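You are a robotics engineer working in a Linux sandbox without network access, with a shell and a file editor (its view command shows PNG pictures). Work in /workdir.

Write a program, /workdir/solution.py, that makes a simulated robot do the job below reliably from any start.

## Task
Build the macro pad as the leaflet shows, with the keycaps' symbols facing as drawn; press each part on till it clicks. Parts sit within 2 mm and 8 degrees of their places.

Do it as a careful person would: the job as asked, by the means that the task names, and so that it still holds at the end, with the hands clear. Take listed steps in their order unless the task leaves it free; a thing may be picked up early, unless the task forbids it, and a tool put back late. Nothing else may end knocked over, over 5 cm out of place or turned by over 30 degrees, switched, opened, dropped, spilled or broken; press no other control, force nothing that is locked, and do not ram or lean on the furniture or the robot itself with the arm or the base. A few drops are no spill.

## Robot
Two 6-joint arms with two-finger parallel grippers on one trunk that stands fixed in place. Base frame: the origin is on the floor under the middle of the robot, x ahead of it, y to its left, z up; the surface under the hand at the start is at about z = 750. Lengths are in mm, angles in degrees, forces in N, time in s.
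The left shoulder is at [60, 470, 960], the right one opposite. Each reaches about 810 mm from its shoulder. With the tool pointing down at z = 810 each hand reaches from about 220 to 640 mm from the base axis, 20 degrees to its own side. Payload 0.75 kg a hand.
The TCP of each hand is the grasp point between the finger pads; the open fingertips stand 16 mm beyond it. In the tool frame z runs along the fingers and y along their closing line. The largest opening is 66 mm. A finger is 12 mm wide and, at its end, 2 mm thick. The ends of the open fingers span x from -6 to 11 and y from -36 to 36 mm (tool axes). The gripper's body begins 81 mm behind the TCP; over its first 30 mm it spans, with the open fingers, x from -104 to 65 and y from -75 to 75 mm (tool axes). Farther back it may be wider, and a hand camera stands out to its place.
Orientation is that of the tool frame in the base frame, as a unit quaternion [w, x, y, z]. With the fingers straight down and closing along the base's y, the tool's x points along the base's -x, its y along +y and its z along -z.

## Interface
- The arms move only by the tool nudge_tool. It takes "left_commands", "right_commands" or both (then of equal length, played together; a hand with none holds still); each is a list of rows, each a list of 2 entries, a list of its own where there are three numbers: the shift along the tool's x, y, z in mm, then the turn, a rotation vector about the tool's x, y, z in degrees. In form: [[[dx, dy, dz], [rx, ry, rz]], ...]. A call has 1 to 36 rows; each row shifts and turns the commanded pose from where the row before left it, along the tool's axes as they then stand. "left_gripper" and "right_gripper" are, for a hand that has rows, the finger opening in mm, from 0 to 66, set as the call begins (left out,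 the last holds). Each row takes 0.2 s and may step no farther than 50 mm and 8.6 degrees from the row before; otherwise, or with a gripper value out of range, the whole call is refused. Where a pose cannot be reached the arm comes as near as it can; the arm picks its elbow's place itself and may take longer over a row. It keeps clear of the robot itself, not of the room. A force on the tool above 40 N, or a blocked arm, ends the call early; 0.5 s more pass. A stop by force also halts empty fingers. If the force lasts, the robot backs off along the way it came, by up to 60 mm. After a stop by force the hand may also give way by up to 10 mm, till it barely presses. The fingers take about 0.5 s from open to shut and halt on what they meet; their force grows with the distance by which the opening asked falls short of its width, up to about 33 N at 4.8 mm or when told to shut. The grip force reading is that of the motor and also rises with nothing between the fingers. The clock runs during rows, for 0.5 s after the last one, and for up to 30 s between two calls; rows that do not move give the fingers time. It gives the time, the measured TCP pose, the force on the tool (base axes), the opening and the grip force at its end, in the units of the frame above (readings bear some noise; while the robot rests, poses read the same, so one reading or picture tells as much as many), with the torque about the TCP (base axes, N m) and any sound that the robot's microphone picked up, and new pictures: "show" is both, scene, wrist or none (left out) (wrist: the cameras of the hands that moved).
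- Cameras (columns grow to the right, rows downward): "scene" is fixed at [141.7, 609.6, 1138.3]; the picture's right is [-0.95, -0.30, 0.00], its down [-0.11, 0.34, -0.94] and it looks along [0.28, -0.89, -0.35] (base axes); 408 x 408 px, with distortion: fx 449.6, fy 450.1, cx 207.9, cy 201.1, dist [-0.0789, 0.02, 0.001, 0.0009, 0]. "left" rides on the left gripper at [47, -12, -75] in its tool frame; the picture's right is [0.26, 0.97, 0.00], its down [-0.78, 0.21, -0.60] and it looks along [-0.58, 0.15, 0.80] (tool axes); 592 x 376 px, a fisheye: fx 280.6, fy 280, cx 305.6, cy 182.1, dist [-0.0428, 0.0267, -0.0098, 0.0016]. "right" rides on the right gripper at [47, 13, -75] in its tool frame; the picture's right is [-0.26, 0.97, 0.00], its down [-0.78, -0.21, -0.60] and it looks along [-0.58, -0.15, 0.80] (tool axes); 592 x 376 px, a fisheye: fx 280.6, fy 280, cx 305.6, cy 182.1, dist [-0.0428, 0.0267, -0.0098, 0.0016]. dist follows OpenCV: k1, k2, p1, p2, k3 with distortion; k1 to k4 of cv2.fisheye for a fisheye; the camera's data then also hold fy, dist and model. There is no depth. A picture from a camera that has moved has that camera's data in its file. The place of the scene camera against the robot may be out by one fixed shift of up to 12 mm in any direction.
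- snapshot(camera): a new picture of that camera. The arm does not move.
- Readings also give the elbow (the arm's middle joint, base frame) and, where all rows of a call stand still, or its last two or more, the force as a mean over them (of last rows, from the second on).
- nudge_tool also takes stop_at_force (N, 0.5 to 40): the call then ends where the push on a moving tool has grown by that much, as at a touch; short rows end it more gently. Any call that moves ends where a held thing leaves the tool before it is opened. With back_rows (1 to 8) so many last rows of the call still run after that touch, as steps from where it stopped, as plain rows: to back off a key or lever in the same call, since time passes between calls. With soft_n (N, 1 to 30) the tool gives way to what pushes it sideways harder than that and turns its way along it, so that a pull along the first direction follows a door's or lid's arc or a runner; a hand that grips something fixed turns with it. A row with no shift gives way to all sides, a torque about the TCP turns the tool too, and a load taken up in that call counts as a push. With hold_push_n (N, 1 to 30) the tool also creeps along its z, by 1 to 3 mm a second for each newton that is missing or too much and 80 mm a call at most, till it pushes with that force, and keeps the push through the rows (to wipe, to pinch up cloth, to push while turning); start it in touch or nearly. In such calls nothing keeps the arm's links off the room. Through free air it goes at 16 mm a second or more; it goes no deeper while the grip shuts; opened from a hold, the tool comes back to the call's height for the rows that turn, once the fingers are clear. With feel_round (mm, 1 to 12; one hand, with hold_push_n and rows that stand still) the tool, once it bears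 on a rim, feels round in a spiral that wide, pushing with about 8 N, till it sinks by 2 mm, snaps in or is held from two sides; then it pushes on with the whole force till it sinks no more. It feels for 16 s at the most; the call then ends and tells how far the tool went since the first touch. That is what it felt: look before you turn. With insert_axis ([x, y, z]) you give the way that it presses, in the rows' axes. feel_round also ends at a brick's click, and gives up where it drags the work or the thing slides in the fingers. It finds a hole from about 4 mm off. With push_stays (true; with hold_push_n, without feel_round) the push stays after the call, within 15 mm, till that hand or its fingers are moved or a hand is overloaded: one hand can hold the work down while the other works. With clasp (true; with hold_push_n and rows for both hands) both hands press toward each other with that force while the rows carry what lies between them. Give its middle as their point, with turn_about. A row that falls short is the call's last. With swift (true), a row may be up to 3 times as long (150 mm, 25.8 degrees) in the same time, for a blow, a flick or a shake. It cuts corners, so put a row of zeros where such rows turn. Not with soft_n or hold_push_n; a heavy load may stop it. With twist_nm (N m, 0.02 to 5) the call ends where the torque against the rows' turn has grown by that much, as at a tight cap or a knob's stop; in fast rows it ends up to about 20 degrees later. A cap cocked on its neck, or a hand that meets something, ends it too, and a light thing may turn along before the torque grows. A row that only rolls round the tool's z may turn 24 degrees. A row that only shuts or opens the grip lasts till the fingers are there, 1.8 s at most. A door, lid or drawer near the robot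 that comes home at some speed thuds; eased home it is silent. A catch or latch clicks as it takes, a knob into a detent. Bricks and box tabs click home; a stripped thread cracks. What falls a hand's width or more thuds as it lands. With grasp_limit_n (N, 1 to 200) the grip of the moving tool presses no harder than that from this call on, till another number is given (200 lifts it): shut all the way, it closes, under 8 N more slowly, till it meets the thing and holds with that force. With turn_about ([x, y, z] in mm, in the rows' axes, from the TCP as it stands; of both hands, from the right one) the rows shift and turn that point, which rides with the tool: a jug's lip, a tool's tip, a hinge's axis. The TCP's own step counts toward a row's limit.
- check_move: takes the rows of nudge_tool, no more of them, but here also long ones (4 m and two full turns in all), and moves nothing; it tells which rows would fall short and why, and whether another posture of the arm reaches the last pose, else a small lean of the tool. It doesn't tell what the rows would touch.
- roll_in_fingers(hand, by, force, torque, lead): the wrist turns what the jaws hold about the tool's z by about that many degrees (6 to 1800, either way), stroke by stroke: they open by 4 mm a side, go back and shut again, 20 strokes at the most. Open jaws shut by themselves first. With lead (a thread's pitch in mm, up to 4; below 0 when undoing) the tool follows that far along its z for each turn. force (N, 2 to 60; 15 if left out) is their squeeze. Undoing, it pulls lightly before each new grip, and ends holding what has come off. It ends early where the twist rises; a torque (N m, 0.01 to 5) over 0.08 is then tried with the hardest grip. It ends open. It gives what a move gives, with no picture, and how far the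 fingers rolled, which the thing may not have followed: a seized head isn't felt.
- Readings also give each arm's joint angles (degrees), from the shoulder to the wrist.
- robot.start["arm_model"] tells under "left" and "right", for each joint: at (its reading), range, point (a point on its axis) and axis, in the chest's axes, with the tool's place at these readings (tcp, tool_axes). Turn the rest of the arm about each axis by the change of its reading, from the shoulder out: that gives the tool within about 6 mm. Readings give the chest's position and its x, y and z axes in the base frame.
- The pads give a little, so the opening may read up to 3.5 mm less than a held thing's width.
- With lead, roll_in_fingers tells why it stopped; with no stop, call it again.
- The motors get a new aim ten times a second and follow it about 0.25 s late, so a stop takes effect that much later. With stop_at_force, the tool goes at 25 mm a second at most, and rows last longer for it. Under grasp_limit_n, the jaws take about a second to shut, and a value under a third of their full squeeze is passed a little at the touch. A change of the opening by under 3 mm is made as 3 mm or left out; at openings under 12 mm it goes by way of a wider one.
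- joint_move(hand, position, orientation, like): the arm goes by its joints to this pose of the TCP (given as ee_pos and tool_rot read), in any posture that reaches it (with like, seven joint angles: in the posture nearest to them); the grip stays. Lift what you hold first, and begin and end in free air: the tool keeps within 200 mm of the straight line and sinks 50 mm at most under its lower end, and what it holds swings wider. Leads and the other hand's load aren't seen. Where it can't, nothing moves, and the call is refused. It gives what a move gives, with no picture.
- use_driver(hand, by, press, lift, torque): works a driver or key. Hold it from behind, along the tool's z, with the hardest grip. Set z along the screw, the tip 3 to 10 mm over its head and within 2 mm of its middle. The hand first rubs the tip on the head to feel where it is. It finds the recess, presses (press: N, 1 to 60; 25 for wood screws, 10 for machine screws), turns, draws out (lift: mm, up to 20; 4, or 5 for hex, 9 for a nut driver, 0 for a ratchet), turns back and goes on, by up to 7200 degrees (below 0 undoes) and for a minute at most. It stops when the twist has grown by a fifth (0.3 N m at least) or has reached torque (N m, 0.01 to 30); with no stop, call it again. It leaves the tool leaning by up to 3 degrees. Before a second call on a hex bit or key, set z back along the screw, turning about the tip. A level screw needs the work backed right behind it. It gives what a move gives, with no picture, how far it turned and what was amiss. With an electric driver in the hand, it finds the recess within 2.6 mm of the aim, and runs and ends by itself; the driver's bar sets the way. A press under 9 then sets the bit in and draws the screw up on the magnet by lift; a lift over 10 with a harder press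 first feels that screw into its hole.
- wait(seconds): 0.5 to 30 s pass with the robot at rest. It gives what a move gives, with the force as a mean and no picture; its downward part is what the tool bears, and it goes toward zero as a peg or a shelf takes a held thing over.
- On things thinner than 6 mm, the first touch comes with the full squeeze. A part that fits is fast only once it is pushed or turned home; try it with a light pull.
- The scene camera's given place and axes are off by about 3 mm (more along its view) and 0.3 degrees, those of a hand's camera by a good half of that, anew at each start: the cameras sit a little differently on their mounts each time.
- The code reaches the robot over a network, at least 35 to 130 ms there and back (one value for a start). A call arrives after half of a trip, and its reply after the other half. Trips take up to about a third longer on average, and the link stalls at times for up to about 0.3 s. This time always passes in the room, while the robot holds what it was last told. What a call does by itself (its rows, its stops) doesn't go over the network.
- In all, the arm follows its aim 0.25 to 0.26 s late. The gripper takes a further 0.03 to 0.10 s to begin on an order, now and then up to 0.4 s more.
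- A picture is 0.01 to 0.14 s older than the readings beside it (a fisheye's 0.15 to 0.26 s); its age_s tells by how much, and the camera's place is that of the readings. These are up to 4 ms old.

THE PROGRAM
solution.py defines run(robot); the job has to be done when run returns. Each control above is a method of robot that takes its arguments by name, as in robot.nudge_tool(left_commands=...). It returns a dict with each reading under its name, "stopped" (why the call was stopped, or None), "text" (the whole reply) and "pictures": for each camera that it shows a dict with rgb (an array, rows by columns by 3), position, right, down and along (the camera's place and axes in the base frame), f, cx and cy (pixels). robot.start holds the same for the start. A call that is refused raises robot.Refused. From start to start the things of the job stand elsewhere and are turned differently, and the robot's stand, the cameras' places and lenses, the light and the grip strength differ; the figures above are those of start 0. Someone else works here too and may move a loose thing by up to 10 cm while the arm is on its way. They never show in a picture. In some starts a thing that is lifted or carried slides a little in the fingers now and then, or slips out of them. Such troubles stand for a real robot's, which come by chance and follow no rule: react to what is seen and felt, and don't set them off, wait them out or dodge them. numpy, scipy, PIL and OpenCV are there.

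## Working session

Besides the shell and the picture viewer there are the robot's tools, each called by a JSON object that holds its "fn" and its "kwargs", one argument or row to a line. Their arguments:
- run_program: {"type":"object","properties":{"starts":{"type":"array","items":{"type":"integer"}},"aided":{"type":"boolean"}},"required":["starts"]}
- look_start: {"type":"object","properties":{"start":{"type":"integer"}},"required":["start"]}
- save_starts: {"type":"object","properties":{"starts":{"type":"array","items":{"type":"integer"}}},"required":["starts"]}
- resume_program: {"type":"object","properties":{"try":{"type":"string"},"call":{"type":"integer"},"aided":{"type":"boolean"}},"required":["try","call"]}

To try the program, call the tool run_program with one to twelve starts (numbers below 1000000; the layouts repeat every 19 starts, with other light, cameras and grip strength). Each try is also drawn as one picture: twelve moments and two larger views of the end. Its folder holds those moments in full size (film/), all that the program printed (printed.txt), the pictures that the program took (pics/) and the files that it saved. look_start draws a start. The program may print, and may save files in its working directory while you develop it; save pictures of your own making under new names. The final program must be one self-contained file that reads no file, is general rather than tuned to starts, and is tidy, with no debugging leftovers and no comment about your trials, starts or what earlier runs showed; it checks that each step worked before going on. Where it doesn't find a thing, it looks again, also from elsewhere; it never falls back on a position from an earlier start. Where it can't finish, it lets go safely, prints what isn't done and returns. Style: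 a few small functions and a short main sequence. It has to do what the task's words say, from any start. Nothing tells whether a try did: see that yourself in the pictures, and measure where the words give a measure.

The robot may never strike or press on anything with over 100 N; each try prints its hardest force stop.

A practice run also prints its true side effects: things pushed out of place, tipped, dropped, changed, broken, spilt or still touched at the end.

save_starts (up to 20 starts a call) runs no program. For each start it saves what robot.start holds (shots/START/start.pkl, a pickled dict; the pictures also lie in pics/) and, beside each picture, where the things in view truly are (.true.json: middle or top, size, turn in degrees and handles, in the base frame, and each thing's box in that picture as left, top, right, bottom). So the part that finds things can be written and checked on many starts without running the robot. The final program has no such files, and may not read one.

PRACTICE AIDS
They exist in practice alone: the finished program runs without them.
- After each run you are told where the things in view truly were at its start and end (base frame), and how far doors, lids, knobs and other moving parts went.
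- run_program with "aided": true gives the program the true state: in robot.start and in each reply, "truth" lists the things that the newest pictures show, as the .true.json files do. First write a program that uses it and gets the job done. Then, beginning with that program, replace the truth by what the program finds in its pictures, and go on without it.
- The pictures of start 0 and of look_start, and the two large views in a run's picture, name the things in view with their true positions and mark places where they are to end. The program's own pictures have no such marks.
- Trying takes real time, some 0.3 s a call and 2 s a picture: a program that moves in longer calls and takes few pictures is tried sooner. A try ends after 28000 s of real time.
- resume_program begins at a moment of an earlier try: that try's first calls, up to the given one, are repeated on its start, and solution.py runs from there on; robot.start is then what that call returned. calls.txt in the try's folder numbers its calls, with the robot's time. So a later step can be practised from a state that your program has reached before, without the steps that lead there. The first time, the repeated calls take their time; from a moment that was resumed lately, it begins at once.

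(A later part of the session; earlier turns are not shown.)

{"fn": "run_program", "kwargs": {
  "starts": [57,58,59,60,62,63,64,69,70,72,73,75],
  "aided": true
}}

```text
start 57: the program ran to its end; ended at 1776 s after 1273 calls; force stops 0; side effects: none; picture: runs/038_start57/film.png
truly, at the start (base frame, mm): key switch middle [435.0, 125.0, 768.0], turned -90.0 degrees; key switch middle [435.0, 90.0, 768.0], turned -90.0 degrees; key switch middle [435.0, 55.0, 768.0], turned -90.0 degrees; key switch middle [435.0, 20.0, 768.0], turned -90.0 degrees; key switch middle [375.0, 125.0, 768.0], turned -90.0 degrees; key switch middle [375.0, 90.0, 768.0], turned -90.0 degrees; key switch middle [375.0, 55.0, 768.0], turned -90.0 degrees; key switch middle [375.0, 20.0, 768.0], turned -90.0 degrees; red keycap middle [387.0, -301.0, 764.0], turned -90.0 degrees; orange keycap middle [447.0, -203.0, 764.0], turned -90.0 degrees; yellow keycap middle [327.0, -252.0, 764.0], turned -90.0 degrees; green keycap middle [447.0, -301.0, 764.0], turned -90.0 degrees; teal keycap middle [447.0, -252.0, 764.0], turned -90.0 degrees; blue keycap middle [327.0, -203.0, 764.0], turned -90.0 degrees; purple keycap middle [387.0, -252.0, 764.0], turned -90.0 degrees; white keycap middle [387.0, -203.0, 764.0], turned -90.0 degrees
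truly, at the end (base frame, mm): key switch middle [396.0, -42.0, 777.0], turned -90.0 degrees; key switch middle [353.0, -42.0, 777.0], turned -90.0 degrees; key switch middle [396.0, -99.0, 777.0], turned -90.0 degrees; key switch middle [353.0, -100.0, 777.0], turned -89.0 degrees; red keycap middle [396.0, -42.0, 787.0], turned -92.0 degrees; orange keycap middle [396.0, -61.0, 787.0], turned -91.0 degrees; yellow keycap middle [396.0, -80.0, 787.0], turned -90.0 degrees; green keycap middle [396.0, -99.0, 787.0], turned -90.0 degrees; teal keycap middle [353.0, -42.0, 787.0], turned -92.0 degrees; blue keycap middle [353.0, -61.0, 787.0], turned -92.0 degrees; purple keycap middle [353.0, -80.0, 787.0], turned -89.0 degrees; white keycap middle [353.0, -100.0, 787.0], turned -89.0 degrees; large knob middle [312.0, 117.0, 766.0], turned -90.0 degrees; small knob middle [359.0, -216.0, 766.0], turned -144.0 degrees; small display middle [432.0, -70.0, 779.0], turned -92.0 degrees; microfibre cloth middle [382.0, 398.0, 753.0], its own corners [[279.0, 505.0, 753.0], [273.0, 301.0, 753.0], [479.0, 294.0, 753.0], [485.0, 499.0, 754.0]], 100% lying open
Trouble: something is in the way of the hand (step 10)
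Trouble: the purple keycap is not where it was (step 13)
Trouble: the display did not click (step 16)
Trouble: the small knob did not click (step 17)
Trouble: the small knob did not click (step 17)
Trouble: the small knob does not lie right in the fingers (step 17)
Trouble: the small knob did not click (step 17)
Trouble: the small knob does not lie right in the fingers (step 17)
Trouble: the small knob does not lie right in the fingers (step 17)
Trouble: the pad was not found (step 17)
Trouble: the pad was not found (step 17)
Trouble: the small knob does not lie right in the fingers (step 17)
Not fitted: small knob, large knob. (step 17)

start 58: the program ran to its end; ended at 1722 s after 1134 calls; force stops 1, the hardest at 40 N; side effects: none; picture: runs/038_start58/film.png
truly, at the start (base frame, mm): key switch middle [585.0, 175.0, 768.0], turned -90.0 degrees; key switch middle [585.0, 140.0, 768.0], turned -90.0 degrees; key switch middle [585.0, 105.0, 768.0], turned -90.0 degrees; key switch middle [585.0, 70.0, 768.0], turned -90.0 degrees; key switch middle [525.0, 175.0, 768.0], turned -90.0 degrees; key switch middle [525.0, 140.0, 768.0], turned -90.0 degrees; key switch middle [525.0, 105.0, 768.0], turned -90.0 degrees; key switch middle [525.0, 70.0, 768.0], turned -90.0 degrees; red keycap middle [537.0, -251.0, 764.0], turned -90.0 degrees; orange keycap middle [597.0, -153.0, 764.0], turned -90.0 degrees; yellow keycap middle [477.0, -202.0, 764.0], turned -90.0 degrees; green keycap middle [597.0, -251.0, 764.0], turned -90.0 degrees; teal keycap middle [597.0, -202.0, 764.0], turned -90.0 degrees; blue keycap middle [477.0, -153.0, 764.0], turned -90.0 degrees; purple keycap middle [537.0, -202.0, 764.0], turned -90.0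 degrees; white keycap middle [537.0, -153.0, 764.0], turned -90.0 degrees
truly, at the end (base frame, mm): key switch middle [615.0, -38.0, 777.0], turned -92.0 degrees; key switch middle [573.0, 1.0, 777.0], turned -91.0 degrees; key switch middle [572.0, -37.0, 777.0], turned -92.0 degrees; key switch middle [615.0, -19.0, 777.0], turned -92.0 degrees; key switch middle [614.0, -57.0, 777.0], turned -92.0 degrees; key switch middle [572.0, -18.0, 777.0], turned -2.0 degrees; key switch middle [571.0, -56.0, 777.0], turned -92.0 degrees; orange keycap middle [615.0, -19.0, 787.0], turned -92.0 degrees; yellow keycap middle [615.0, -38.0, 787.0], turned -92.0 degrees; green keycap middle [614.0, -57.0, 787.0], turned -92.0 degrees; teal keycap middle [573.0, 1.0, 787.0], turned -92.0 degrees; blue keycap middle [572.0, -18.0, 787.0], turned -93.0 degrees; purple keycap middle [572.0, -37.0, 787.0], turned -92.0 degrees; white keycap middle [571.0, -56.0, 787.0], turned -94.0 degrees; large knob middle [578.0, -98.0, 786.0], turned -92.0 degrees; small knob middle [629.0, -99.0, 786.0], turned -89.0 degrees
Trouble: a move was stopped (stopped in row 5 (left hand): the held thing left the tool; the commanded pose is now the measured one) (step 5)
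Trouble: the switch is not where it was (step 5)
Trouble: something is in the way of the hand (step 9)
Trouble: the white keycap does not lie right in the fingers (step 12)
Trouble: a move was stopped (stopped in row 1 (right hand): the force on the tool passed its limit at 40 N (the readings are from after the stop); the commanded pose is now the measured one) (step 19)
The macro pad is built. (step 19)

start 59: the program ran to its end; ended at 2022 s after 1590 calls; force stops 0; side effects: none; picture: runs/038_start59/film.png
truly, at the start (base frame, mm): key switch middle [535.0, 126.0, 768.0], turned -90.0 degrees; key switch middle [535.0, 91.0, 768.0], turned -90.0 degrees; key switch middle [535.0, 56.0, 768.0], turned -90.0 degrees; key switch middle [535.0, 21.0, 768.0], turned -90.0 degrees; key switch middle [475.0, 126.0, 768.0], turned -90.0 degrees; key switch middle [475.0, 91.0, 768.0], turned -90.0 degrees; key switch middle [475.0, 56.0, 768.0], turned -90.0 degrees; key switch middle [475.0, 21.0, 768.0], turned -90.0 degrees; red keycap middle [487.0, -301.0, 764.0], turned -90.0 degrees; orange keycap middle [547.0, -203.0, 764.0], turned -90.0 degrees; yellow keycap middle [427.0, -252.0, 764.0], turned -90.0 degrees; green keycap middle [547.0, -301.0, 764.0], turned -90.0 degrees; teal keycap middle [547.0, -252.0, 764.0], turned -90.0 degrees; blue keycap middle [427.0, -203.0, 764.0], turned -90.0 degrees; purple keycap middle [487.0, -252.0, 764.0], turned -90.0 degrees; white keycap middle [487.0, -203.0, 764.0], turned -90.0 degrees
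truly, at the end (base frame, mm): key switch middle [486.0, -67.0, 777.0], turned -103.0 degrees; key switch middle [452.0, -20.0, 777.0], turned -103.0 degrees; key switch middle [444.0, -57.0, 777.0], turned -102.0 degrees; key switch middle [490.0, -48.0, 777.0], turned -103.0 degrees; key switch middle [481.0, -86.0, 777.0], turned -103.0 degrees; key switch middle [448.0, -39.0, 777.0], turned -103.0 degrees; key switch middle [439.0, -76.0, 777.0], turned -103.0 degrees; red keycap middle [494.0, -30.0, 787.0], turned -103.0 degrees; orange keycap middle [490.0, -48.0, 787.0], turned -14.0 degrees; yellow keycap middle [486.0, -67.0, 787.0], turned -105.0 degrees; green keycap middle [481.0, -86.0, 787.0], turned -103.0 degrees; teal keycap middle [452.0, -20.0, 787.0], turned -104.0 degrees; blue keycap middle [448.0, -39.0, 787.0], turned -103.0 degrees; purple keycap middle [444.0, -57.0, 787.0], turned -101.0 degrees; white keycap middle [439.0, -76.0, 787.0], turned -103.0 degrees; large knob middle [438.0, -119.0, 786.0], turned -95.0 degrees
Trouble: the switch did not click (step 7)
Trouble: something is in the way of the hand (step 9)
Trouble: something is in the way of the hand (step 10)
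Trouble: the display did not click (step 16)
Trouble: the large knob did not click (step 18)
Trouble: the large knob did not click (step 18)
Trouble: the large knob did not click (step 18)
Trouble: the large knob did not click (step 18)
Trouble: the large knob does not lie right in the fingers (step 18)
Trouble: the large knob does not lie right in the fingers (step 18)
The macro pad is built. (step 19)

start 60: the program ran to its end; ended at 1783 s after 1350 calls; force stops 0; side effects: none; picture: runs/038_start60/film.png
truly, at the start (base frame, mm): key switch middle [485.0, 75.0, 768.0], turned -90.0 degrees; key switch middle [485.0, 40.0, 768.0], turned -90.0 degrees; key switch middle [485.0, 5.0, 768.0], turned -90.0 degrees; key switch middle [485.0, -30.0, 768.0], turned -90.0 degrees; key switch middle [425.0, 75.0, 768.0], turned -90.0 degrees; key switch middle [425.0, 40.0, 768.0], turned -90.0 degrees; key switch middle [425.0, 5.0, 768.0], turned -90.0 degrees; key switch middle [425.0, -30.0, 768.0], turned -90.0 degrees; red keycap middle [437.0, -351.0, 764.0], turned -90.0 degrees; orange keycap middle [497.0, -253.0, 764.0], turned -90.0 degrees; yellow keycap middle [377.0, -302.0, 764.0], turned -90.0 degrees; green keycap middle [497.0, -351.0, 764.0], turned -90.0 degrees; teal keycap middle [497.0, -302.0, 764.0], turned -90.0 degrees; blue keycap middle [377.0, -253.0, 764.0], turned -90.0 degrees; purple keycap middle [437.0, -302.0, 764.0], turned -90.0 degrees; white keycap middle [437.0, -253.0, 764.0], turned -90.0 degrees
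truly, at the end (base frame, mm): key switch middle [416.0, -79.0, 777.0], turned -90.0 degrees; key switch middle [416.0, -117.0, 777.0], turned -90.0 degrees; key switch middle [373.0, -79.0, 777.0], turned -90.0 degrees; key switch middle [373.0, -117.0, 777.0], turned -90.0 degrees; key switch middle [416.0, -98.0, 777.0], turned -91.0 degrees; key switch middle [416.0, -136.0, 777.0], turned -91.0 degrees; key switch middle [373.0, -98.0, 777.0], turned -89.0 degrees; key switch middle [373.0, -136.0, 777.0], turned -90.0 degrees; red keycap middle [416.0, -79.0, 787.0], turned -90.0 degrees; orange keycap middle [416.0, -98.0, 787.0], turned -90.0 degrees; yellow keycap middle [416.0, -117.0, 787.0], turned -90.0 degrees; green keycap middle [416.0, -136.0, 787.0], turned -92.0 degrees; teal keycap middle [373.0, -79.0, 787.0], turned -91.0 degrees; blue keycap middle [373.0, -98.0, 787.0], turned -90.0 degrees; purple keycap middle [373.0, -117.0, 787.0], turned -90.0 degrees; white keycap middle [373.0, -136.0, 787.0], turned -90.0 degrees
Trouble: the switch did not click (step 2)
Trouble: the large knob did not click (step 18)
Trouble: the large knob does not lie right in the fingers (step 18)
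Trouble: the large knob does not lie right in the fingers (step 18)
Trouble: the large knob did not click (step 18)
Trouble: the large knob does not lie right in the fingers (step 18)
Trouble: the large knob does not lie right in the fingers (step 18)
Trouble: the large knob was not gripped (step 18)
Trouble: the large knob did not click (step 18)
Trouble: the large knob does not lie right in the fingers (step 18)
Trouble: a rail of the board was missed (step 18)
Trouble: a rail of the board was missed (step 18)
Trouble: a rail of the board was missed (step 18)
Not fitted: large knob. (step 18)

start 62: the program ran to its end; ended at 1668 s after 1162 calls; force stops 1, the hardest at 40 N; side effects: none; picture: runs/038_start62/film.png
truly, at the start (base frame, mm): key switch middle [485.0, 125.0, 768.0], turned -90.0 degrees; key switch middle [485.0, 90.0, 768.0], turned -90.0 degrees; key switch middle [485.0, 55.0, 768.0], turned -90.0 degrees; key switch middle [485.0, 20.0, 768.0], turned -90.0 degrees; key switch middle [425.0, 125.0, 768.0], turned -90.0 degrees; key switch middle [425.0, 90.0, 768.0], turned -90.0 degrees; key switch middle [425.0, 55.0, 768.0], turned -90.0 degrees; key switch middle [425.0, 20.0, 768.0], turned -90.0 degrees; red keycap middle [437.0, -301.0, 764.0], turned -90.0 degrees; orange keycap middle [497.0, -203.0, 764.0], turned -90.0 degrees; yellow keycap middle [377.0, -252.0, 764.0], turned -90.0 degrees; green keycap middle [497.0, -301.0, 764.0], turned -90.0 degrees; teal keycap middle [497.0, -252.0, 764.0], turned -90.0 degrees; blue keycap middle [377.0, -203.0, 764.0], turned -90.0 degrees; purple keycap middle [437.0, -252.0, 764.0], turned -90.0 degrees; white keycap middle [437.0, -203.0, 764.0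], turned -90.0 degrees
truly, at the end (base frame, mm): key switch middle [427.0, -31.0, 777.0], turned -89.0 degrees; key switch middle [428.0, -69.0, 777.0], turned -89.0 degrees; key switch middle [384.0, -31.0, 777.0], turned -89.0 degrees; key switch middle [385.0, -70.0, 777.0], turned -89.0 degrees; key switch middle [427.0, -50.0, 777.0], turned -89.0 degrees; key switch middle [428.0, -88.0, 777.0], turned -89.0 degrees; key switch middle [384.0, -50.0, 777.0], turned -89.0 degrees; key switch middle [385.0, -89.0, 777.0], turned -89.0 degrees; red keycap middle [427.0, -31.0, 787.0], turned -90.0 degrees; orange keycap middle [427.0, -50.0, 787.0], turned -90.0 degrees; yellow keycap middle [428.0, -69.0, 787.0], turned -92.0 degrees; green keycap middle [428.0, -88.0, 787.0], turned -88.0 degrees; teal keycap middle [384.0, -31.0, 787.0], turned -90.0 degrees; blue keycap middle [384.0, -50.0, 787.0], turned -90.0 degrees; purple keycap middle [385.0, -70.0, 787.0], turned -90.0 degrees; white keycap middle [385.0, -89.0, 787.0], turned -91.0 degrees
Trouble: the switch did not click (step 4)
Trouble: a move was stopped (stopped in row 11 (right hand): the held thing left the tool; the commanded pose is now the measured one) (step 18)
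Trouble: the large knob did not click (step 18)
Trouble: the large knob did not click (step 18)
Trouble: a rail of the board was missed (step 19)
Trouble: the board is not where it was (step 19)
Trouble: a move was stopped (stopped in row 2 (left hand): the held thing left the tool; the commanded pose is now the measured one) (step 19)
The macro pad is built. (step 19)

start 63: the program ran to its end; ended at 1534 s after 1156 calls; force stops 0; side effects: none; picture: runs/038_start63/film.png
truly, at the start (base frame, mm): key switch middle [435.0, 75.0, 768.0], turned -90.0 degrees; key switch middle [435.0, 40.0, 768.0], turned -90.0 degrees; key switch middle [435.0, 5.0, 768.0], turned -90.0 degrees; key switch middle [435.0, -30.0, 768.0], turned -90.0 degrees; key switch middle [375.0, 75.0, 768.0], turned -90.0 degrees; key switch middle [375.0, 40.0, 768.0], turned -90.0 degrees; key switch middle [375.0, 5.0, 768.0], turned -90.0 degrees; key switch middle [375.0, -30.0, 768.0], turned -90.0 degrees; red keycap middle [387.0, -351.0, 764.0], turned -90.0 degrees; orange keycap middle [447.0, -253.0, 764.0], turned -90.0 degrees; yellow keycap middle [327.0, -302.0, 764.0], turned -90.0 degrees; green keycap middle [447.0, -351.0, 764.0], turned -90.0 degrees; teal keycap middle [447.0, -302.0, 764.0], turned -90.0 degrees; blue keycap middle [327.0, -253.0, 764.0], turned -90.0 degrees; purple keycap middle [387.0, -302.0, 764.0], turned -90.0 degrees; white keycap middle [387.0, -253.0, 764.0], turned -90.0 degrees
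truly, at the end (base frame, mm): key switch middle [401.0, -116.0, 777.0], turned -90.0 degrees; key switch middle [358.0, -116.0, 777.0], turned -90.0 degrees; key switch middle [402.0, -97.0, 777.0], turned -90.0 degrees; key switch middle [401.0, -136.0, 777.0], turned -90.0 degrees; key switch middle [358.0, -135.0, 777.0], turned -90.0 degrees; red keycap middle [402.0, -78.0, 787.0], turned -91.0 degrees; orange keycap middle [402.0, -97.0, 787.0], turned -90.0 degrees; yellow keycap middle [401.0, -116.0, 787.0], turned -96.0 degrees; green keycap middle [401.0, -136.0, 787.0], turned -94.0 degrees; teal keycap middle [359.0, -78.0, 787.0], turned -89.0 degrees; blue keycap middle [359.0, -97.0, 787.0], turned -90.0 degrees; purple keycap middle [358.0, -116.0, 787.0], turned -91.0 degrees; white keycap middle [358.0, -135.0, 787.0], turned -90.0 degrees; large knob middle [366.0, -177.0, 786.0], turned -94.0 degrees; small knob middle [417.0, -177.0, 786.0], turned -91.0 degrees; small display middle [437.0, -107.0, 779.0], turned -90.0 degrees
Trouble: the switch did not click (step 6)
Trouble: the switch did not click (step 6)
Trouble: the green keycap was not found (step 8)
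Trouble: the display did not click (step 16)
The macro pad is built. (step 19)

start 64: the program ran to its end; ended at 1230 s after 1047 calls; force stops 0; side effects: none; picture: runs/038_start64/film.png
truly, at the start (base frame, mm): key switch middle [435.0, 226.0, 768.0], turned -90.0 degrees; key switch middle [435.0, 191.0, 768.0], turned -90.0 degrees; key switch middle [435.0, 156.0, 768.0], turned -90.0 degrees; key switch middle [435.0, 121.0, 768.0], turned -90.0 degrees; key switch middle [375.0, 226.0, 768.0], turned -90.0 degrees; key switch middle [375.0, 191.0, 768.0], turned -90.0 degrees; key switch middle [375.0, 156.0, 768.0], turned -90.0 degrees; key switch middle [375.0, 121.0, 768.0], turned -90.0 degrees; red keycap middle [387.0, -201.0, 764.0], turned -90.0 degrees; orange keycap middle [447.0, -103.0, 764.0], turned -90.0 degrees; yellow keycap middle [327.0, -152.0, 764.0], turned -90.0 degrees; green keycap middle [447.0, -201.0, 764.0], turned -90.0 degrees; teal keycap middle [447.0, -152.0, 764.0], turned -90.0 degrees; blue keycap middle [327.0, -103.0, 764.0], turned -90.0 degrees; purple keycap middle [387.0, -152.0, 764.0], turned -90.0 degrees; white keycap middle [387.0, -103.0, 764.0], turned -90.0 degrees
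truly, at the end (base frame, mm): key switch middle [401.0, 2.0, 777.0], turned -91.0 degrees; key switch middle [358.0, 2.0, 777.0], turned -90.0 degrees; red keycap middle [401.0, 60.0, 787.0], turned -91.0 degrees; orange keycap middle [401.0, 41.0, 787.0], turned -90.0 degrees; yellow keycap middle [401.0, 22.0, 787.0], turned -90.0 degrees; green keycap middle [401.0, 2.0, 787.0], turned -89.0 degrees; teal keycap middle [358.0, 59.0, 787.0], turned -91.0 degrees; blue keycap middle [358.0, 40.0, 787.0], turned -89.0 degrees; purple keycap middle [358.0, 21.0, 787.0], turned -90.0 degrees; white keycap middle [358.0, 2.0, 787.0], turned -91.0 degrees; large knob middle [366.0, -40.0, 786.0], turned -87.0 degrees; small knob middle [417.0, -39.0, 786.0], turned -92.0 degrees; small display middle [437.0, 31.0, 779.0], turned -92.0 degrees; microfibre cloth middle [382.0, 498.0, 753.0], its own corners [[279.0, 605.0, 753.0], [273.0, 401.0, 753.0], [479.0, 394.0, 753.0], [485.0, 599.0, 754.0]], 100% lying open; grey felt coaster middle [580.0, 430.0, 752.0], turned -90.0 degrees; grey project board middle [377.0, 10.0, 761.0], turned -90.0 degrees
Trouble: the switch did not click (step 4)
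The macro pad is built. (step 19)

start 69: the program ran to its end; ended at 1266 s after 1036 calls; force stops 0; side effects: none; picture: runs/038_start69/film.png
truly, at the start (base frame, mm): key switch middle [485.0, 225.0, 768.0], turned -90.0 degrees; key switch middle [485.0, 190.0, 768.0], turned -90.0 degrees; key switch middle [485.0, 155.0, 768.0], turned -90.0 degrees; key switch middle [485.0, 120.0, 768.0], turned -90.0 degrees; key switch middle [425.0, 225.0, 768.0], turned -90.0 degrees; key switch middle [425.0, 190.0, 768.0], turned -90.0 degrees; key switch middle [425.0, 155.0, 768.0], turned -90.0 degrees; key switch middle [425.0, 120.0, 768.0], turned -90.0 degrees; red keycap middle [437.0, -201.0, 764.0], turned -90.0 degrees; orange keycap middle [497.0, -103.0, 764.0], turned -90.0 degrees; yellow keycap middle [377.0, -152.0, 764.0], turned -90.0 degrees; green keycap middle [497.0, -201.0, 764.0], turned -90.0 degrees; teal keycap middle [497.0, -152.0, 764.0], turned -90.0 degrees; blue keycap middle [377.0, -103.0, 764.0], turned -90.0 degrees; purple keycap middle [437.0, -152.0, 764.0], turned -90.0 degrees; white keycap middle [437.0, -103.0, 764.0], turned -90.0 degrees
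truly, at the end (base frame, mm): key switch middle [447.0, 59.0, 777.0], turned -89.0 degrees; key switch middle [404.0, 59.0, 777.0], turned -89.0 degrees; key switch middle [448.0, 2.0, 777.0], turned -89.0 degrees; key switch middle [405.0, 1.0, 777.0], turned -89.0 degrees; red keycap middle [447.0, 59.0, 787.0], turned -89.0 degrees; orange keycap middle [447.0, 40.0, 787.0], turned -87.0 degrees; yellow keycap middle [447.0, 21.0, 787.0], turned -91.0 degrees; green keycap middle [448.0, 2.0, 787.0], turned -91.0 degrees; teal keycap middle [404.0, 59.0, 787.0], turned -88.0 degrees; blue keycap middle [404.0, 39.0, 787.0], turned -91.0 degrees; purple keycap middle [404.0, 20.0, 787.0], turned -90.0 degrees; white keycap middle [405.0, 1.0, 787.0], turned -90.0 degrees; large knob middle [414.0, -40.0, 786.0], turned -90.0 degrees; small knob middle [465.0, -39.0, 786.0], turned -90.0 degrees; small display middle [483.0, 32.0, 779.0], turned -91.0 degrees; microfibre cloth middle [432.0, 498.0, 753.0], its own corners [[329.0, 605.0, 753.0], [323.0, 401.0, 753.0], [529.0, 394.0, 753.0], [535.0, 599.0, 754.0]], 100% lying open
Trouble: the switch did not click (step 3)
Trouble: something is in the way of the hand (step 15)
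The macro pad is built. (step 19)

start 70: the program ran to its end; ended at 1624 s after 1109 calls; force stops 0; side effects: none; picture: runs/038_start70/film.png
truly, at the start (base frame, mm): key switch middle [585.0, 125.0, 768.0], turned -90.0 degrees; key switch middle [585.0, 90.0, 768.0], turned -90.0 degrees; key switch middle [585.0, 55.0, 768.0], turned -90.0 degrees; key switch middle [585.0, 20.0, 768.0], turned -90.0 degrees; key switch middle [525.0, 125.0, 768.0], turned -90.0 degrees; key switch middle [525.0, 90.0, 768.0], turned -90.0 degrees; key switch middle [525.0, 55.0, 768.0], turned -90.0 degrees; key switch middle [525.0, 20.0, 768.0], turned -90.0 degrees; red keycap middle [537.0, -301.0, 764.0], turned -90.0 degrees; orange keycap middle [597.0, -203.0, 764.0], turned -90.0 degrees; yellow keycap middle [477.0, -252.0, 764.0], turned -90.0 degrees; green keycap middle [597.0, -301.0, 764.0], turned -90.0 degrees; teal keycap middle [597.0, -252.0, 764.0], turned -90.0 degrees; blue keycap middle [477.0, -203.0, 764.0], turned -90.0 degrees; purple keycap middle [537.0, -252.0, 764.0], turned -90.0 degrees; white keycap middle [537.0, -203.0, 764.0], turned -90.0 degrees
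truly, at the end (base frame, mm): key switch middle [538.0, -45.0, 777.0], turned -88.0 degrees; key switch middle [539.0, -83.0, 777.0], turned -87.0 degrees; key switch middle [495.0, -47.0, 777.0], turned -88.0 degrees; key switch middle [496.0, -85.0, 777.0], turned -88.0 degrees; key switch middle [539.0, -64.0, 777.0], turned -87.0 degrees; key switch middle [540.0, -102.0, 777.0], turned -88.0 degrees; key switch middle [496.0, -66.0, 777.0], turned -88.0 degrees; key switch middle [497.0, -104.0, 777.0], turned -87.0 degrees; red keycap middle [538.0, -45.0, 787.0], turned -87.0 degrees; orange keycap middle [539.0, -64.0, 787.0], turned -89.0 degrees; yellow keycap middle [539.0, -83.0, 787.0], turned -90.0 degrees; green keycap middle [540.0, -102.0, 787.0], turned -89.0 degrees; teal keycap middle [495.0, -47.0, 787.0], turned -89.0 degrees; blue keycap middle [496.0, -66.0, 787.0], turned -90.0 degrees; purple keycap middle [496.0, -85.0, 787.0], turned -91.0 degrees; white keycap middle [497.0, -104.0, 787.0], turned -89.0 degrees
Trouble: the switch was not gripped (step 0)
Trouble: the switch did not click (step 4)
Trouble: the switch did not click (step 7)
The macro pad is built. (step 19)

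start 72: the program ran to its end; ended at 1883 s after 1406 calls; force stops 0; side effects: none; picture: runs/038_start72/film.png
truly, at the start (base frame, mm): key switch middle [535.0, 225.0, 768.0], turned -90.0 degrees; key switch middle [535.0, 190.0, 768.0], turned -90.0 degrees; key switch middle [535.0, 155.0, 768.0], turned -90.0 degrees; key switch middle [535.0, 120.0, 768.0], turned -90.0 degrees; key switch middle [475.0, 225.0, 768.0], turned -90.0 degrees; key switch middle [475.0, 190.0, 768.0], turned -90.0 degrees; key switch middle [475.0, 155.0, 768.0], turned -90.0 degrees; key switch middle [475.0, 120.0, 768.0], turned -90.0 degrees; red keycap middle [487.0, -201.0, 764.0], turned -90.0 degrees; orange keycap middle [547.0, -103.0, 764.0], turned -90.0 degrees; yellow keycap middle [427.0, -152.0, 764.0], turned -90.0 degrees; green keycap middle [547.0, -201.0, 764.0], turned -90.0 degrees; teal keycap middle [547.0, -152.0, 764.0], turned -90.0 degrees; blue keycap middle [427.0, -103.0, 764.0], turned -90.0 degrees; purple keycap middle [487.0, -152.0, 764.0], turned -90.0 degrees; white keycap middle [487.0, -103.0, 764.0], turned -90.0 degrees
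truly, at the end (base frame, mm): key switch middle [460.0, 29.0, 777.0], turned -87.0 degrees; key switch middle [462.0, -9.0, 777.0], turned -87.0 degrees; key switch middle [417.0, 27.0, 777.0], turned -88.0 degrees; key switch middle [461.0, 10.0, 777.0], turned -88.0 degrees; key switch middle [463.0, -28.0, 777.0], turned -88.0 degrees; key switch middle [420.0, -30.0, 777.0], turned -88.0 degrees; red keycap middle [460.0, 29.0, 787.0], turned -88.0 degrees; orange keycap middle [461.0, 10.0, 787.0], turned -88.0 degrees; yellow keycap middle [462.0, -9.0, 787.0], turned -87.0 degrees; green keycap middle [463.0, -28.0, 787.0], turned -90.0 degrees; teal keycap middle [417.0, 27.0, 787.0], turned -87.0 degrees; blue keycap middle [418.0, 8.0, 787.0], turned -87.0 degrees; purple keycap middle [419.0, -11.0, 787.0], turned -90.0 degrees; white keycap middle [420.0, -30.0, 787.0], turned -87.0 degrees; large knob middle [429.0, -71.0, 786.0], turned -88.0 degrees; small knob middle [480.0, -69.0, 786.0], turned -91.0 degrees
Trouble: the switch did not click (step 5)
Trouble: the blue keycap did not click (step 14)
Trouble: the blue keycap did not click (step 14)
Trouble: the blue keycap did not click (step 14)
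Trouble: the small knob did not click (step 17)
Trouble: the small knob did not click (step 17)
Trouble: the board was not found (step 17)
Trouble: a rail of the board was missed (step 19)
Trouble: the pad was not found (step 19)
Trouble: the pad was not found (step 19)
The macro pad is built. (step 19)

start 73: the program ran to its end; ended at 1632 s after 1312 calls; force stops 0; side effects: none; picture: runs/038_start73/film.png
truly, at the start (base frame, mm): key switch middle [435.0, 275.0, 768.0], turned -90.0 degrees; key switch middle [435.0, 240.0, 768.0], turned -90.0 degrees; key switch middle [435.0, 205.0, 768.0], turned -90.0 degrees; key switch middle [435.0, 170.0, 768.0], turned -90.0 degrees; key switch middle [375.0, 275.0, 768.0], turned -90.0 degrees; key switch middle [375.0, 240.0, 768.0], turned -90.0 degrees; key switch middle [375.0, 205.0, 768.0], turned -90.0 degrees; key switch middle [375.0, 170.0, 768.0], turned -90.0 degrees; red keycap middle [387.0, -151.0, 764.0], turned -90.0 degrees; orange keycap middle [447.0, -53.0, 764.0], turned -90.0 degrees; yellow keycap middle [327.0, -102.0, 764.0], turned -90.0 degrees; green keycap middle [447.0, -151.0, 764.0], turned -90.0 degrees; teal keycap middle [447.0, -102.0, 764.0], turned -90.0 degrees; blue keycap middle [327.0, -53.0, 764.0], turned -90.0 degrees; purple keycap middle [387.0, -102.0, 764.0], turned -90.0 degrees; white keycap middle [387.0, -53.0, 764.0], turned -90.0 degrees
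truly, at the end (base frame, mm): key switch middle [385.0, 51.0, 777.0], turned -95.0 degrees; key switch middle [342.0, 54.0, 777.0], turned -96.0 degrees; red keycap middle [390.0, 108.0, 787.0], turned -95.0 degrees; orange keycap middle [388.0, 89.0, 787.0], turned -96.0 degrees; yellow keycap middle [386.0, 70.0, 787.0], turned -96.0 degrees; green keycap middle [385.0, 51.0, 787.0], turned -96.0 degrees; teal keycap middle [347.0, 111.0, 787.0], turned -97.0 degrees; blue keycap middle [345.0, 92.0, 787.0], turned -95.0 degrees; purple keycap middle [344.0, 73.0, 787.0], turned -97.0 degrees; white keycap middle [342.0, 54.0, 787.0], turned -95.0 degrees; large knob middle [346.0, 12.0, 786.0], turned -85.0 degrees; small knob middle [397.0, 8.0, 786.0], turned -96.0 degrees; small display middle [423.0, 76.0, 779.0], turned -97.0 degrees; microfibre cloth middle [382.0, 548.0, 753.0], its own corners [[279.0, 655.0, 753.0], [273.0, 451.0, 753.0], [479.0, 444.0, 753.0], [485.0, 649.0, 754.0]], 100% lying open; macro pad case middle [379.0, 56.0, 774.0], turned -95.0 degrees; grey project board middle [364.0, 54.0, 761.0], turned -90.0 degrees
Trouble: the switch did not click (step 0)
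Trouble: the display did not click (step 16)
Trouble: the large knob did not click (step 18)
Trouble: the large knob did not click (step 18)
Trouble: the board was not found (step 18)
The macro pad is built. (step 19)

start 75: the program ran to its end; ended at 1435 s after 1212 calls; force stops 1, the hardest at 40 N; side effects: none; picture: runs/038_start75/film.png
truly, at the start (base frame, mm): key switch middle [385.0, 176.0, 768.0], turned -90.0 degrees; key switch middle [385.0, 141.0, 768.0], turned -90.0 degrees; key switch middle [385.0, 106.0, 768.0], turned -90.0 degrees; key switch middle [385.0, 71.0, 768.0], turned -90.0 degrees; key switch middle [325.0, 176.0, 768.0], turned -90.0 degrees; key switch middle [325.0, 141.0, 768.0], turned -90.0 degrees; key switch middle [325.0, 106.0, 768.0], turned -90.0 degrees; key switch middle [325.0, 71.0, 768.0], turned -90.0 degrees; red keycap middle [337.0, -251.0, 764.0], turned -90.0 degrees; orange keycap middle [397.0, -153.0, 764.0], turned -90.0 degrees; yellow keycap middle [277.0, -202.0, 764.0], turned -90.0 degrees; green keycap middle [397.0, -251.0, 764.0], turned -90.0 degrees; teal keycap middle [397.0, -202.0, 764.0], turned -90.0 degrees; blue keycap middle [277.0, -153.0, 764.0], turned -90.0 degrees; purple keycap middle [337.0, -202.0, 764.0], turned -90.0 degrees; white keycap middle [337.0, -153.0, 764.0], turned -90.0 degrees
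truly, at the end (base frame, mm): key switch middle [352.0, -42.0, 777.0], turned -93.0 degrees; key switch middle [309.0, -40.0, 777.0], turned -92.0 degrees; red keycap middle [354.0, 15.0, 787.0], turned -93.0 degrees; orange keycap middle [353.0, -4.0, 787.0], turned -93.0 degrees; yellow keycap middle [352.0, -23.0, 787.0], turned -93.0 degrees; green keycap middle [352.0, -42.0, 787.0], turned -93.0 degrees; teal keycap middle [311.0, 17.0, 787.0], turned -94.0 degrees; blue keycap middle [310.0, -2.0, 787.0], turned -93.0 degrees; purple keycap middle [309.0, -21.0, 787.0], turned -92.0 degrees; white keycap middle [309.0, -40.0, 787.0], turned -92.0 degrees; large knob middle [315.0, -82.0, 786.0], turned -87.0 degrees; small knob middle [366.0, -84.0, 786.0], turned -90.0 degrees; small display middle [389.0, -14.0, 779.0], turned -92.0 degrees; microfibre cloth middle [332.0, 448.0, 753.0], its own corners [[229.0, 555.0, 753.0], [223.0, 351.0, 753.0], [429.0, 344.0, 753.0], [435.0, 549.0, 754.0]], 100% lying open; macro pad case middle [346.0, -36.0, 774.0], turned -92.0 degrees; grey project board middle [327.0, -39.0, 761.0], turned -90.0 degrees
Trouble: the switch did not click (step 3)
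Trouble: the switch did not click (step 7)
Trouble: a move was stopped (stopped in row 1 (right hand): the force on the tool passed its limit at 40 N (the readings are from after the stop); the commanded pose is now the measured one) (step 13)
The macro pad is built. (step 19)
```

```bash
cd /workdir && python3 t61.py 038 > v/ins038.txt; awk '{print $4, $NF}' v/ins038.txt | sed 's/press[0-9]*/press/' | sort | uniq -c | awk '{printf "%s %s %s; ", $2,$3,$1}'; echo; grep -v "feel$" v/ins038.txt | cut -c5-
```

```text
blue FAIL 3; blue feel 12; displa FAIL 4; displa feel 10; displa press 1; displa top 1; green feel 11; green press 1; large FAIL 11; large feel 6; large press 2; large top 2; orange feel 11; orange press 1; purple feel 11; purple press 1; red feel 12; small FAIL 5; small feel 10; small press 1; switch FAIL 13; switch feel 95; switch top 1; teal feel 11; teal press 1; white feel 12; yellow feel 12; 
57    r displa off -0.5 -0.6 tilt  10.7  3.4  0.3 tip  1.1  9.9 ->  1.0 -1.9  4.3 tilt   9.1  2.4 dt 18 FAIL
57    r small  off  0.1  0.5 tilt   6.8  4.8 -0.8 tip -3.5  2.6 -> -1.6 -7.0 -2.6 tilt   3.8  4.4 dt 10 FAIL
57    r small  off  0.3  0.7 tilt   5.9  3.2 -2.3 tip -6.8  4.1 -> -2.9 -0.2 -2.8 tilt  11.8  3.5 dt  9 FAIL
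57    r small  off  0.4  0.3 tilt  -0.3 -1.0 -1.8 tip -0.2  2.9 ->  2.6 -5.7 -2.8 tilt  -2.0 -2.0 dt  4 FAIL
58    r small  off  0.4 -0.4 tilt  -0.8 -1.3  1.2 tip -1.6  2.3 -> -1.8  1.4 -2.5 tilt  -2.7 -2.8 dt 11 press4
59    l switch off  0.6 -0.2 tilt  -0.1 -1.2 -0.2 tip -1.2  9.4 ->  0.9 -0.3  2.7 tilt  -1.2 -1.4 dt 18 FAIL
59    r displa off  0.2  0.7 tilt  10.4  5.1  1.1 tip  0.4 12.8 ->  1.8 -0.6  4.4 tilt   8.4  3.9 dt 18 FAIL
59    l large  off  0.5  0.7 tilt  -0.2 -3.4  0.8 tip -0.4  1.4 ->  2.7 -2.7 -2.3 tilt  -1.0 -4.7 dt  9 FAIL
59    l large  off  0.3  0.2 tilt   0.2  1.1  0.5 tip -2.8 -2.9 -> -2.1  2.5  2.0 tilt  -0.5  0.4 dt 18 FAIL
59    l large  off  1.0 -0.3 tilt   1.7 -2.7 -0.9 tip -2.1 -4.4 -> -0.2  0.5  4.5 tilt  -1.9 -4.5 dt 14 FAIL
59    r large  off  0.1 -0.2 tilt  -4.7  1.4 -0.4 tip -0.3  6.3 ->  1.9 -7.9 -6.8 tilt  -6.6  0.9 dt  4 FAIL
60    r switch off  0.2 -0.0 tilt  -0.3 -1.8  0.1 tip -0.6  9.7 ->  0.5 -2.5  4.6 tilt  -1.7 -4.4 dt 18 FAIL
60    r orange off -0.6 -0.1 tilt  -1.9  1.5  0.4 tip  0.2  3.2 ->  0.8 -0.3  1.0 tilt  -3.6  0.8 dt 18 press2
60    r large  off -0.2 -0.3 tilt   0.8  1.7 -1.8 tip -1.0  6.5 -> -0.7 -4.3 -7.6 tilt  -0.5  1.3 dt  4 FAIL
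60    r large  off -0.6  0.1 tilt  -2.0  0.4  0.5 tip  0.9  8.2 ->  2.7 -8.8 -10.1 tilt  -4.5 -1.4 dt  5 FAIL
60    r large  off -0.2 -0.5 tilt   7.3  8.4 -0.1 tip -1.2  7.9 -> -0.1 -12.6 -8.7 tilt   5.3  7.6 dt  4 FAIL
62    l switch off  0.2  0.1 tilt   0.5 -1.0  1.0 tip -0.3 11.0 ->  0.9 -2.2  2.9 tilt  -0.5 -1.4 dt 18 FAIL
62    r displa off  0.3  0.1 tilt  -3.2  3.2 -0.3 tip -0.8  8.0 -> -0.3 -1.2  0.0 tilt  -3.6  3.2 dt 13 top
62    r large  off -0.3 -0.3 tilt   1.5  0.2  0.3 tip -0.8  5.0 -> -0.2 -0.6 -6.3 tilt  -1.4 -1.2 dt 15 FAIL
62    r large  off -0.1 -0.5 tilt  -3.4  1.2 -2.2 tip -0.7  0.1 -> -1.3 -1.0 -1.4 tilt  -6.4  0.0 dt  6 FAIL
63    r switch off -0.2 -0.2 tilt   2.9  0.5  0.3 tip  0.1 10.5 ->  0.3 -1.3  3.8 tilt   1.3 -0.8 dt 17 FAIL
63    r switch off  0.7 -0.1 tilt   3.7 -2.0  0.4 tip -0.2 10.2 ->  1.3 -1.2  2.9 tilt   3.0 -2.1 dt 17 FAIL
63    r switch off  0.1  0.3 tilt   4.0 -1.4  0.1 tip -0.2  9.8 ->  1.0 -0.8  3.1 tilt   2.9 -1.8 dt 17 top
63    r green  off  0.2 -0.3 tilt  -0.3  2.2  1.6 tip  0.2  2.1 -> -2.9 -3.4 -0.3 tilt  -1.4  0.3 dt 18 press2
63    r teal k off -0.6  0.2 tilt  -1.4  2.7  0.4 tip -1.4  2.3 -> -0.4 -1.1 -0.6 tilt  -2.4  1.6 dt 18 press2
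63    r displa off  0.7  0.4 tilt   6.2  2.5  0.0 tip -2.2 12.0 ->  2.2 -0.2  4.4 tilt   4.5  1.6 dt 18 FAIL
63    r large  off  0.3  0.2 tilt   0.3 -0.6 -1.8 tip -0.6  3.9 -> -0.4 -2.3 -4.6 tilt  -0.9 -0.4 dt  3 top
64    l switch off  0.1 -0.1 tilt  -1.6  0.5 -1.1 tip -1.2 10.7 ->  2.8 -1.4  4.4 tilt  -2.7 -0.8 dt 18 FAIL
69    l switch off  0.3 -0.3 tilt  -0.1  0.8 -0.5 tip -0.9  9.7 ->  0.1 -0.2  2.0 tilt  -1.1  1.0 dt 18 FAIL
69    l large  off -0.3  0.3 tilt  -2.2 -6.3 -2.2 tip -0.5  3.7 ->  2.2 -2.3  2.8 tilt  -3.4 -6.7 dt  3 press4
70    l switch off  0.7  0.1 tilt   0.8  2.2  1.2 tip -0.6 11.2 ->  2.6 -1.8  2.8 tilt  -0.5  1.2 dt 17 FAIL
70    l switch off  0.0  0.2 tilt   0.6  2.2  0.3 tip -0.2 10.1 ->  3.3 -3.7  4.3 tilt  -1.6  0.6 dt 18 FAIL
72    l switch off  0.3 -0.4 tilt  -0.3 -0.7 -0.9 tip -0.6 10.6 ->  0.0 -0.8  3.0 tilt  -2.0 -3.0 dt 18 FAIL
72    r purple off -0.1 -0.2 tilt  -2.8  1.7 -0.7 tip  0.4  2.1 -> -2.8  1.1  1.4 tilt  -4.3  0.1 dt 18 press2
72    r blue k off  0.4 -0.3 tilt   1.1  2.4 -0.4 tip -0.8  2.9 ->  5.0 -5.4 -0.7 tilt  -1.5  1.3 dt 17 FAIL
72    r blue k off  0.1 -0.3 tilt  -0.3  1.4  0.2 tip -0.5  3.3 ->  0.1 -1.9 -1.7 tilt  -1.3  1.2 dt 18 FAIL
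72    r blue k off -0.4 -0.2 tilt   1.4  7.4 -0.8 tip -0.7  3.7 -> -1.9 -2.2 -6.3 tilt  -0.8  6.4 dt  7 FAIL
72    r small  off  0.1  0.5 tilt   0.3  1.6 -0.3 tip -1.7  2.8 ->  0.4 -1.7 -3.3 tilt  -2.8 -0.1 dt  8 FAIL
72    r small  off -0.4 -0.5 tilt   7.2  5.8 -3.6 tip -3.3  0.9 ->  0.9 -5.7 -0.1 tilt   6.1  4.8 dt  4 FAIL
72    l large  off  0.5  0.6 tilt  -2.1 -2.4  2.6 tip -0.3  1.7 ->  0.9 -4.6 -2.9 tilt  -4.9 -2.5 dt  9 top
73    l switch off  0.7  0.0 tilt   0.6 -2.9 -0.5 tip  0.0 11.4 ->  2.6 -1.6  4.4 tilt  -0.5 -4.2 dt 18 FAIL
73    l displa off  0.3  0.5 tilt   3.5  1.2  0.7 tip -2.5 10.2 ->  3.6 -1.9  4.0 tilt   3.0  0.4 dt 18 FAIL
73    l displa off -0.3  0.5 tilt   1.6  0.8 -0.6 tip -2.9  9.1 -> -0.2  0.2  0.6 tilt  -0.0  0.1 dt 18 press2
73    l large  off  0.1  0.1 tilt  -2.2 -5.1 -1.5 tip -0.5  0.8 -> -4.1 -7.8 13.4 tilt  -4.9 -7.8 dt 18 FAIL
73    l large  off  0.8 -0.4 tilt  11.1 -0.1 -3.1 tip -1.5  1.5 ->  1.5 -0.6  7.0 tilt  11.2  0.2 dt 18 FAIL
75    l switch off -0.4  0.2 tilt  -0.4  1.3 -2.8 tip  0.2 10.9 -> -0.3 -1.8  2.8 tilt  -2.3 -0.3 dt 17 FAIL
75    l switch off -0.3 -0.6 tilt  -0.0 -0.8  0.3 tip -0.3 10.5 -> -0.4 -0.1  1.9 tilt  -1.9 -2.1 dt 18 FAIL
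75    l large  off  0.5  0.5 tilt  -4.0  0.4  1.4 tip -0.4  1.6 ->  0.9 -1.6  0.9 tilt  -4.9  1.0 dt 18 press2
```

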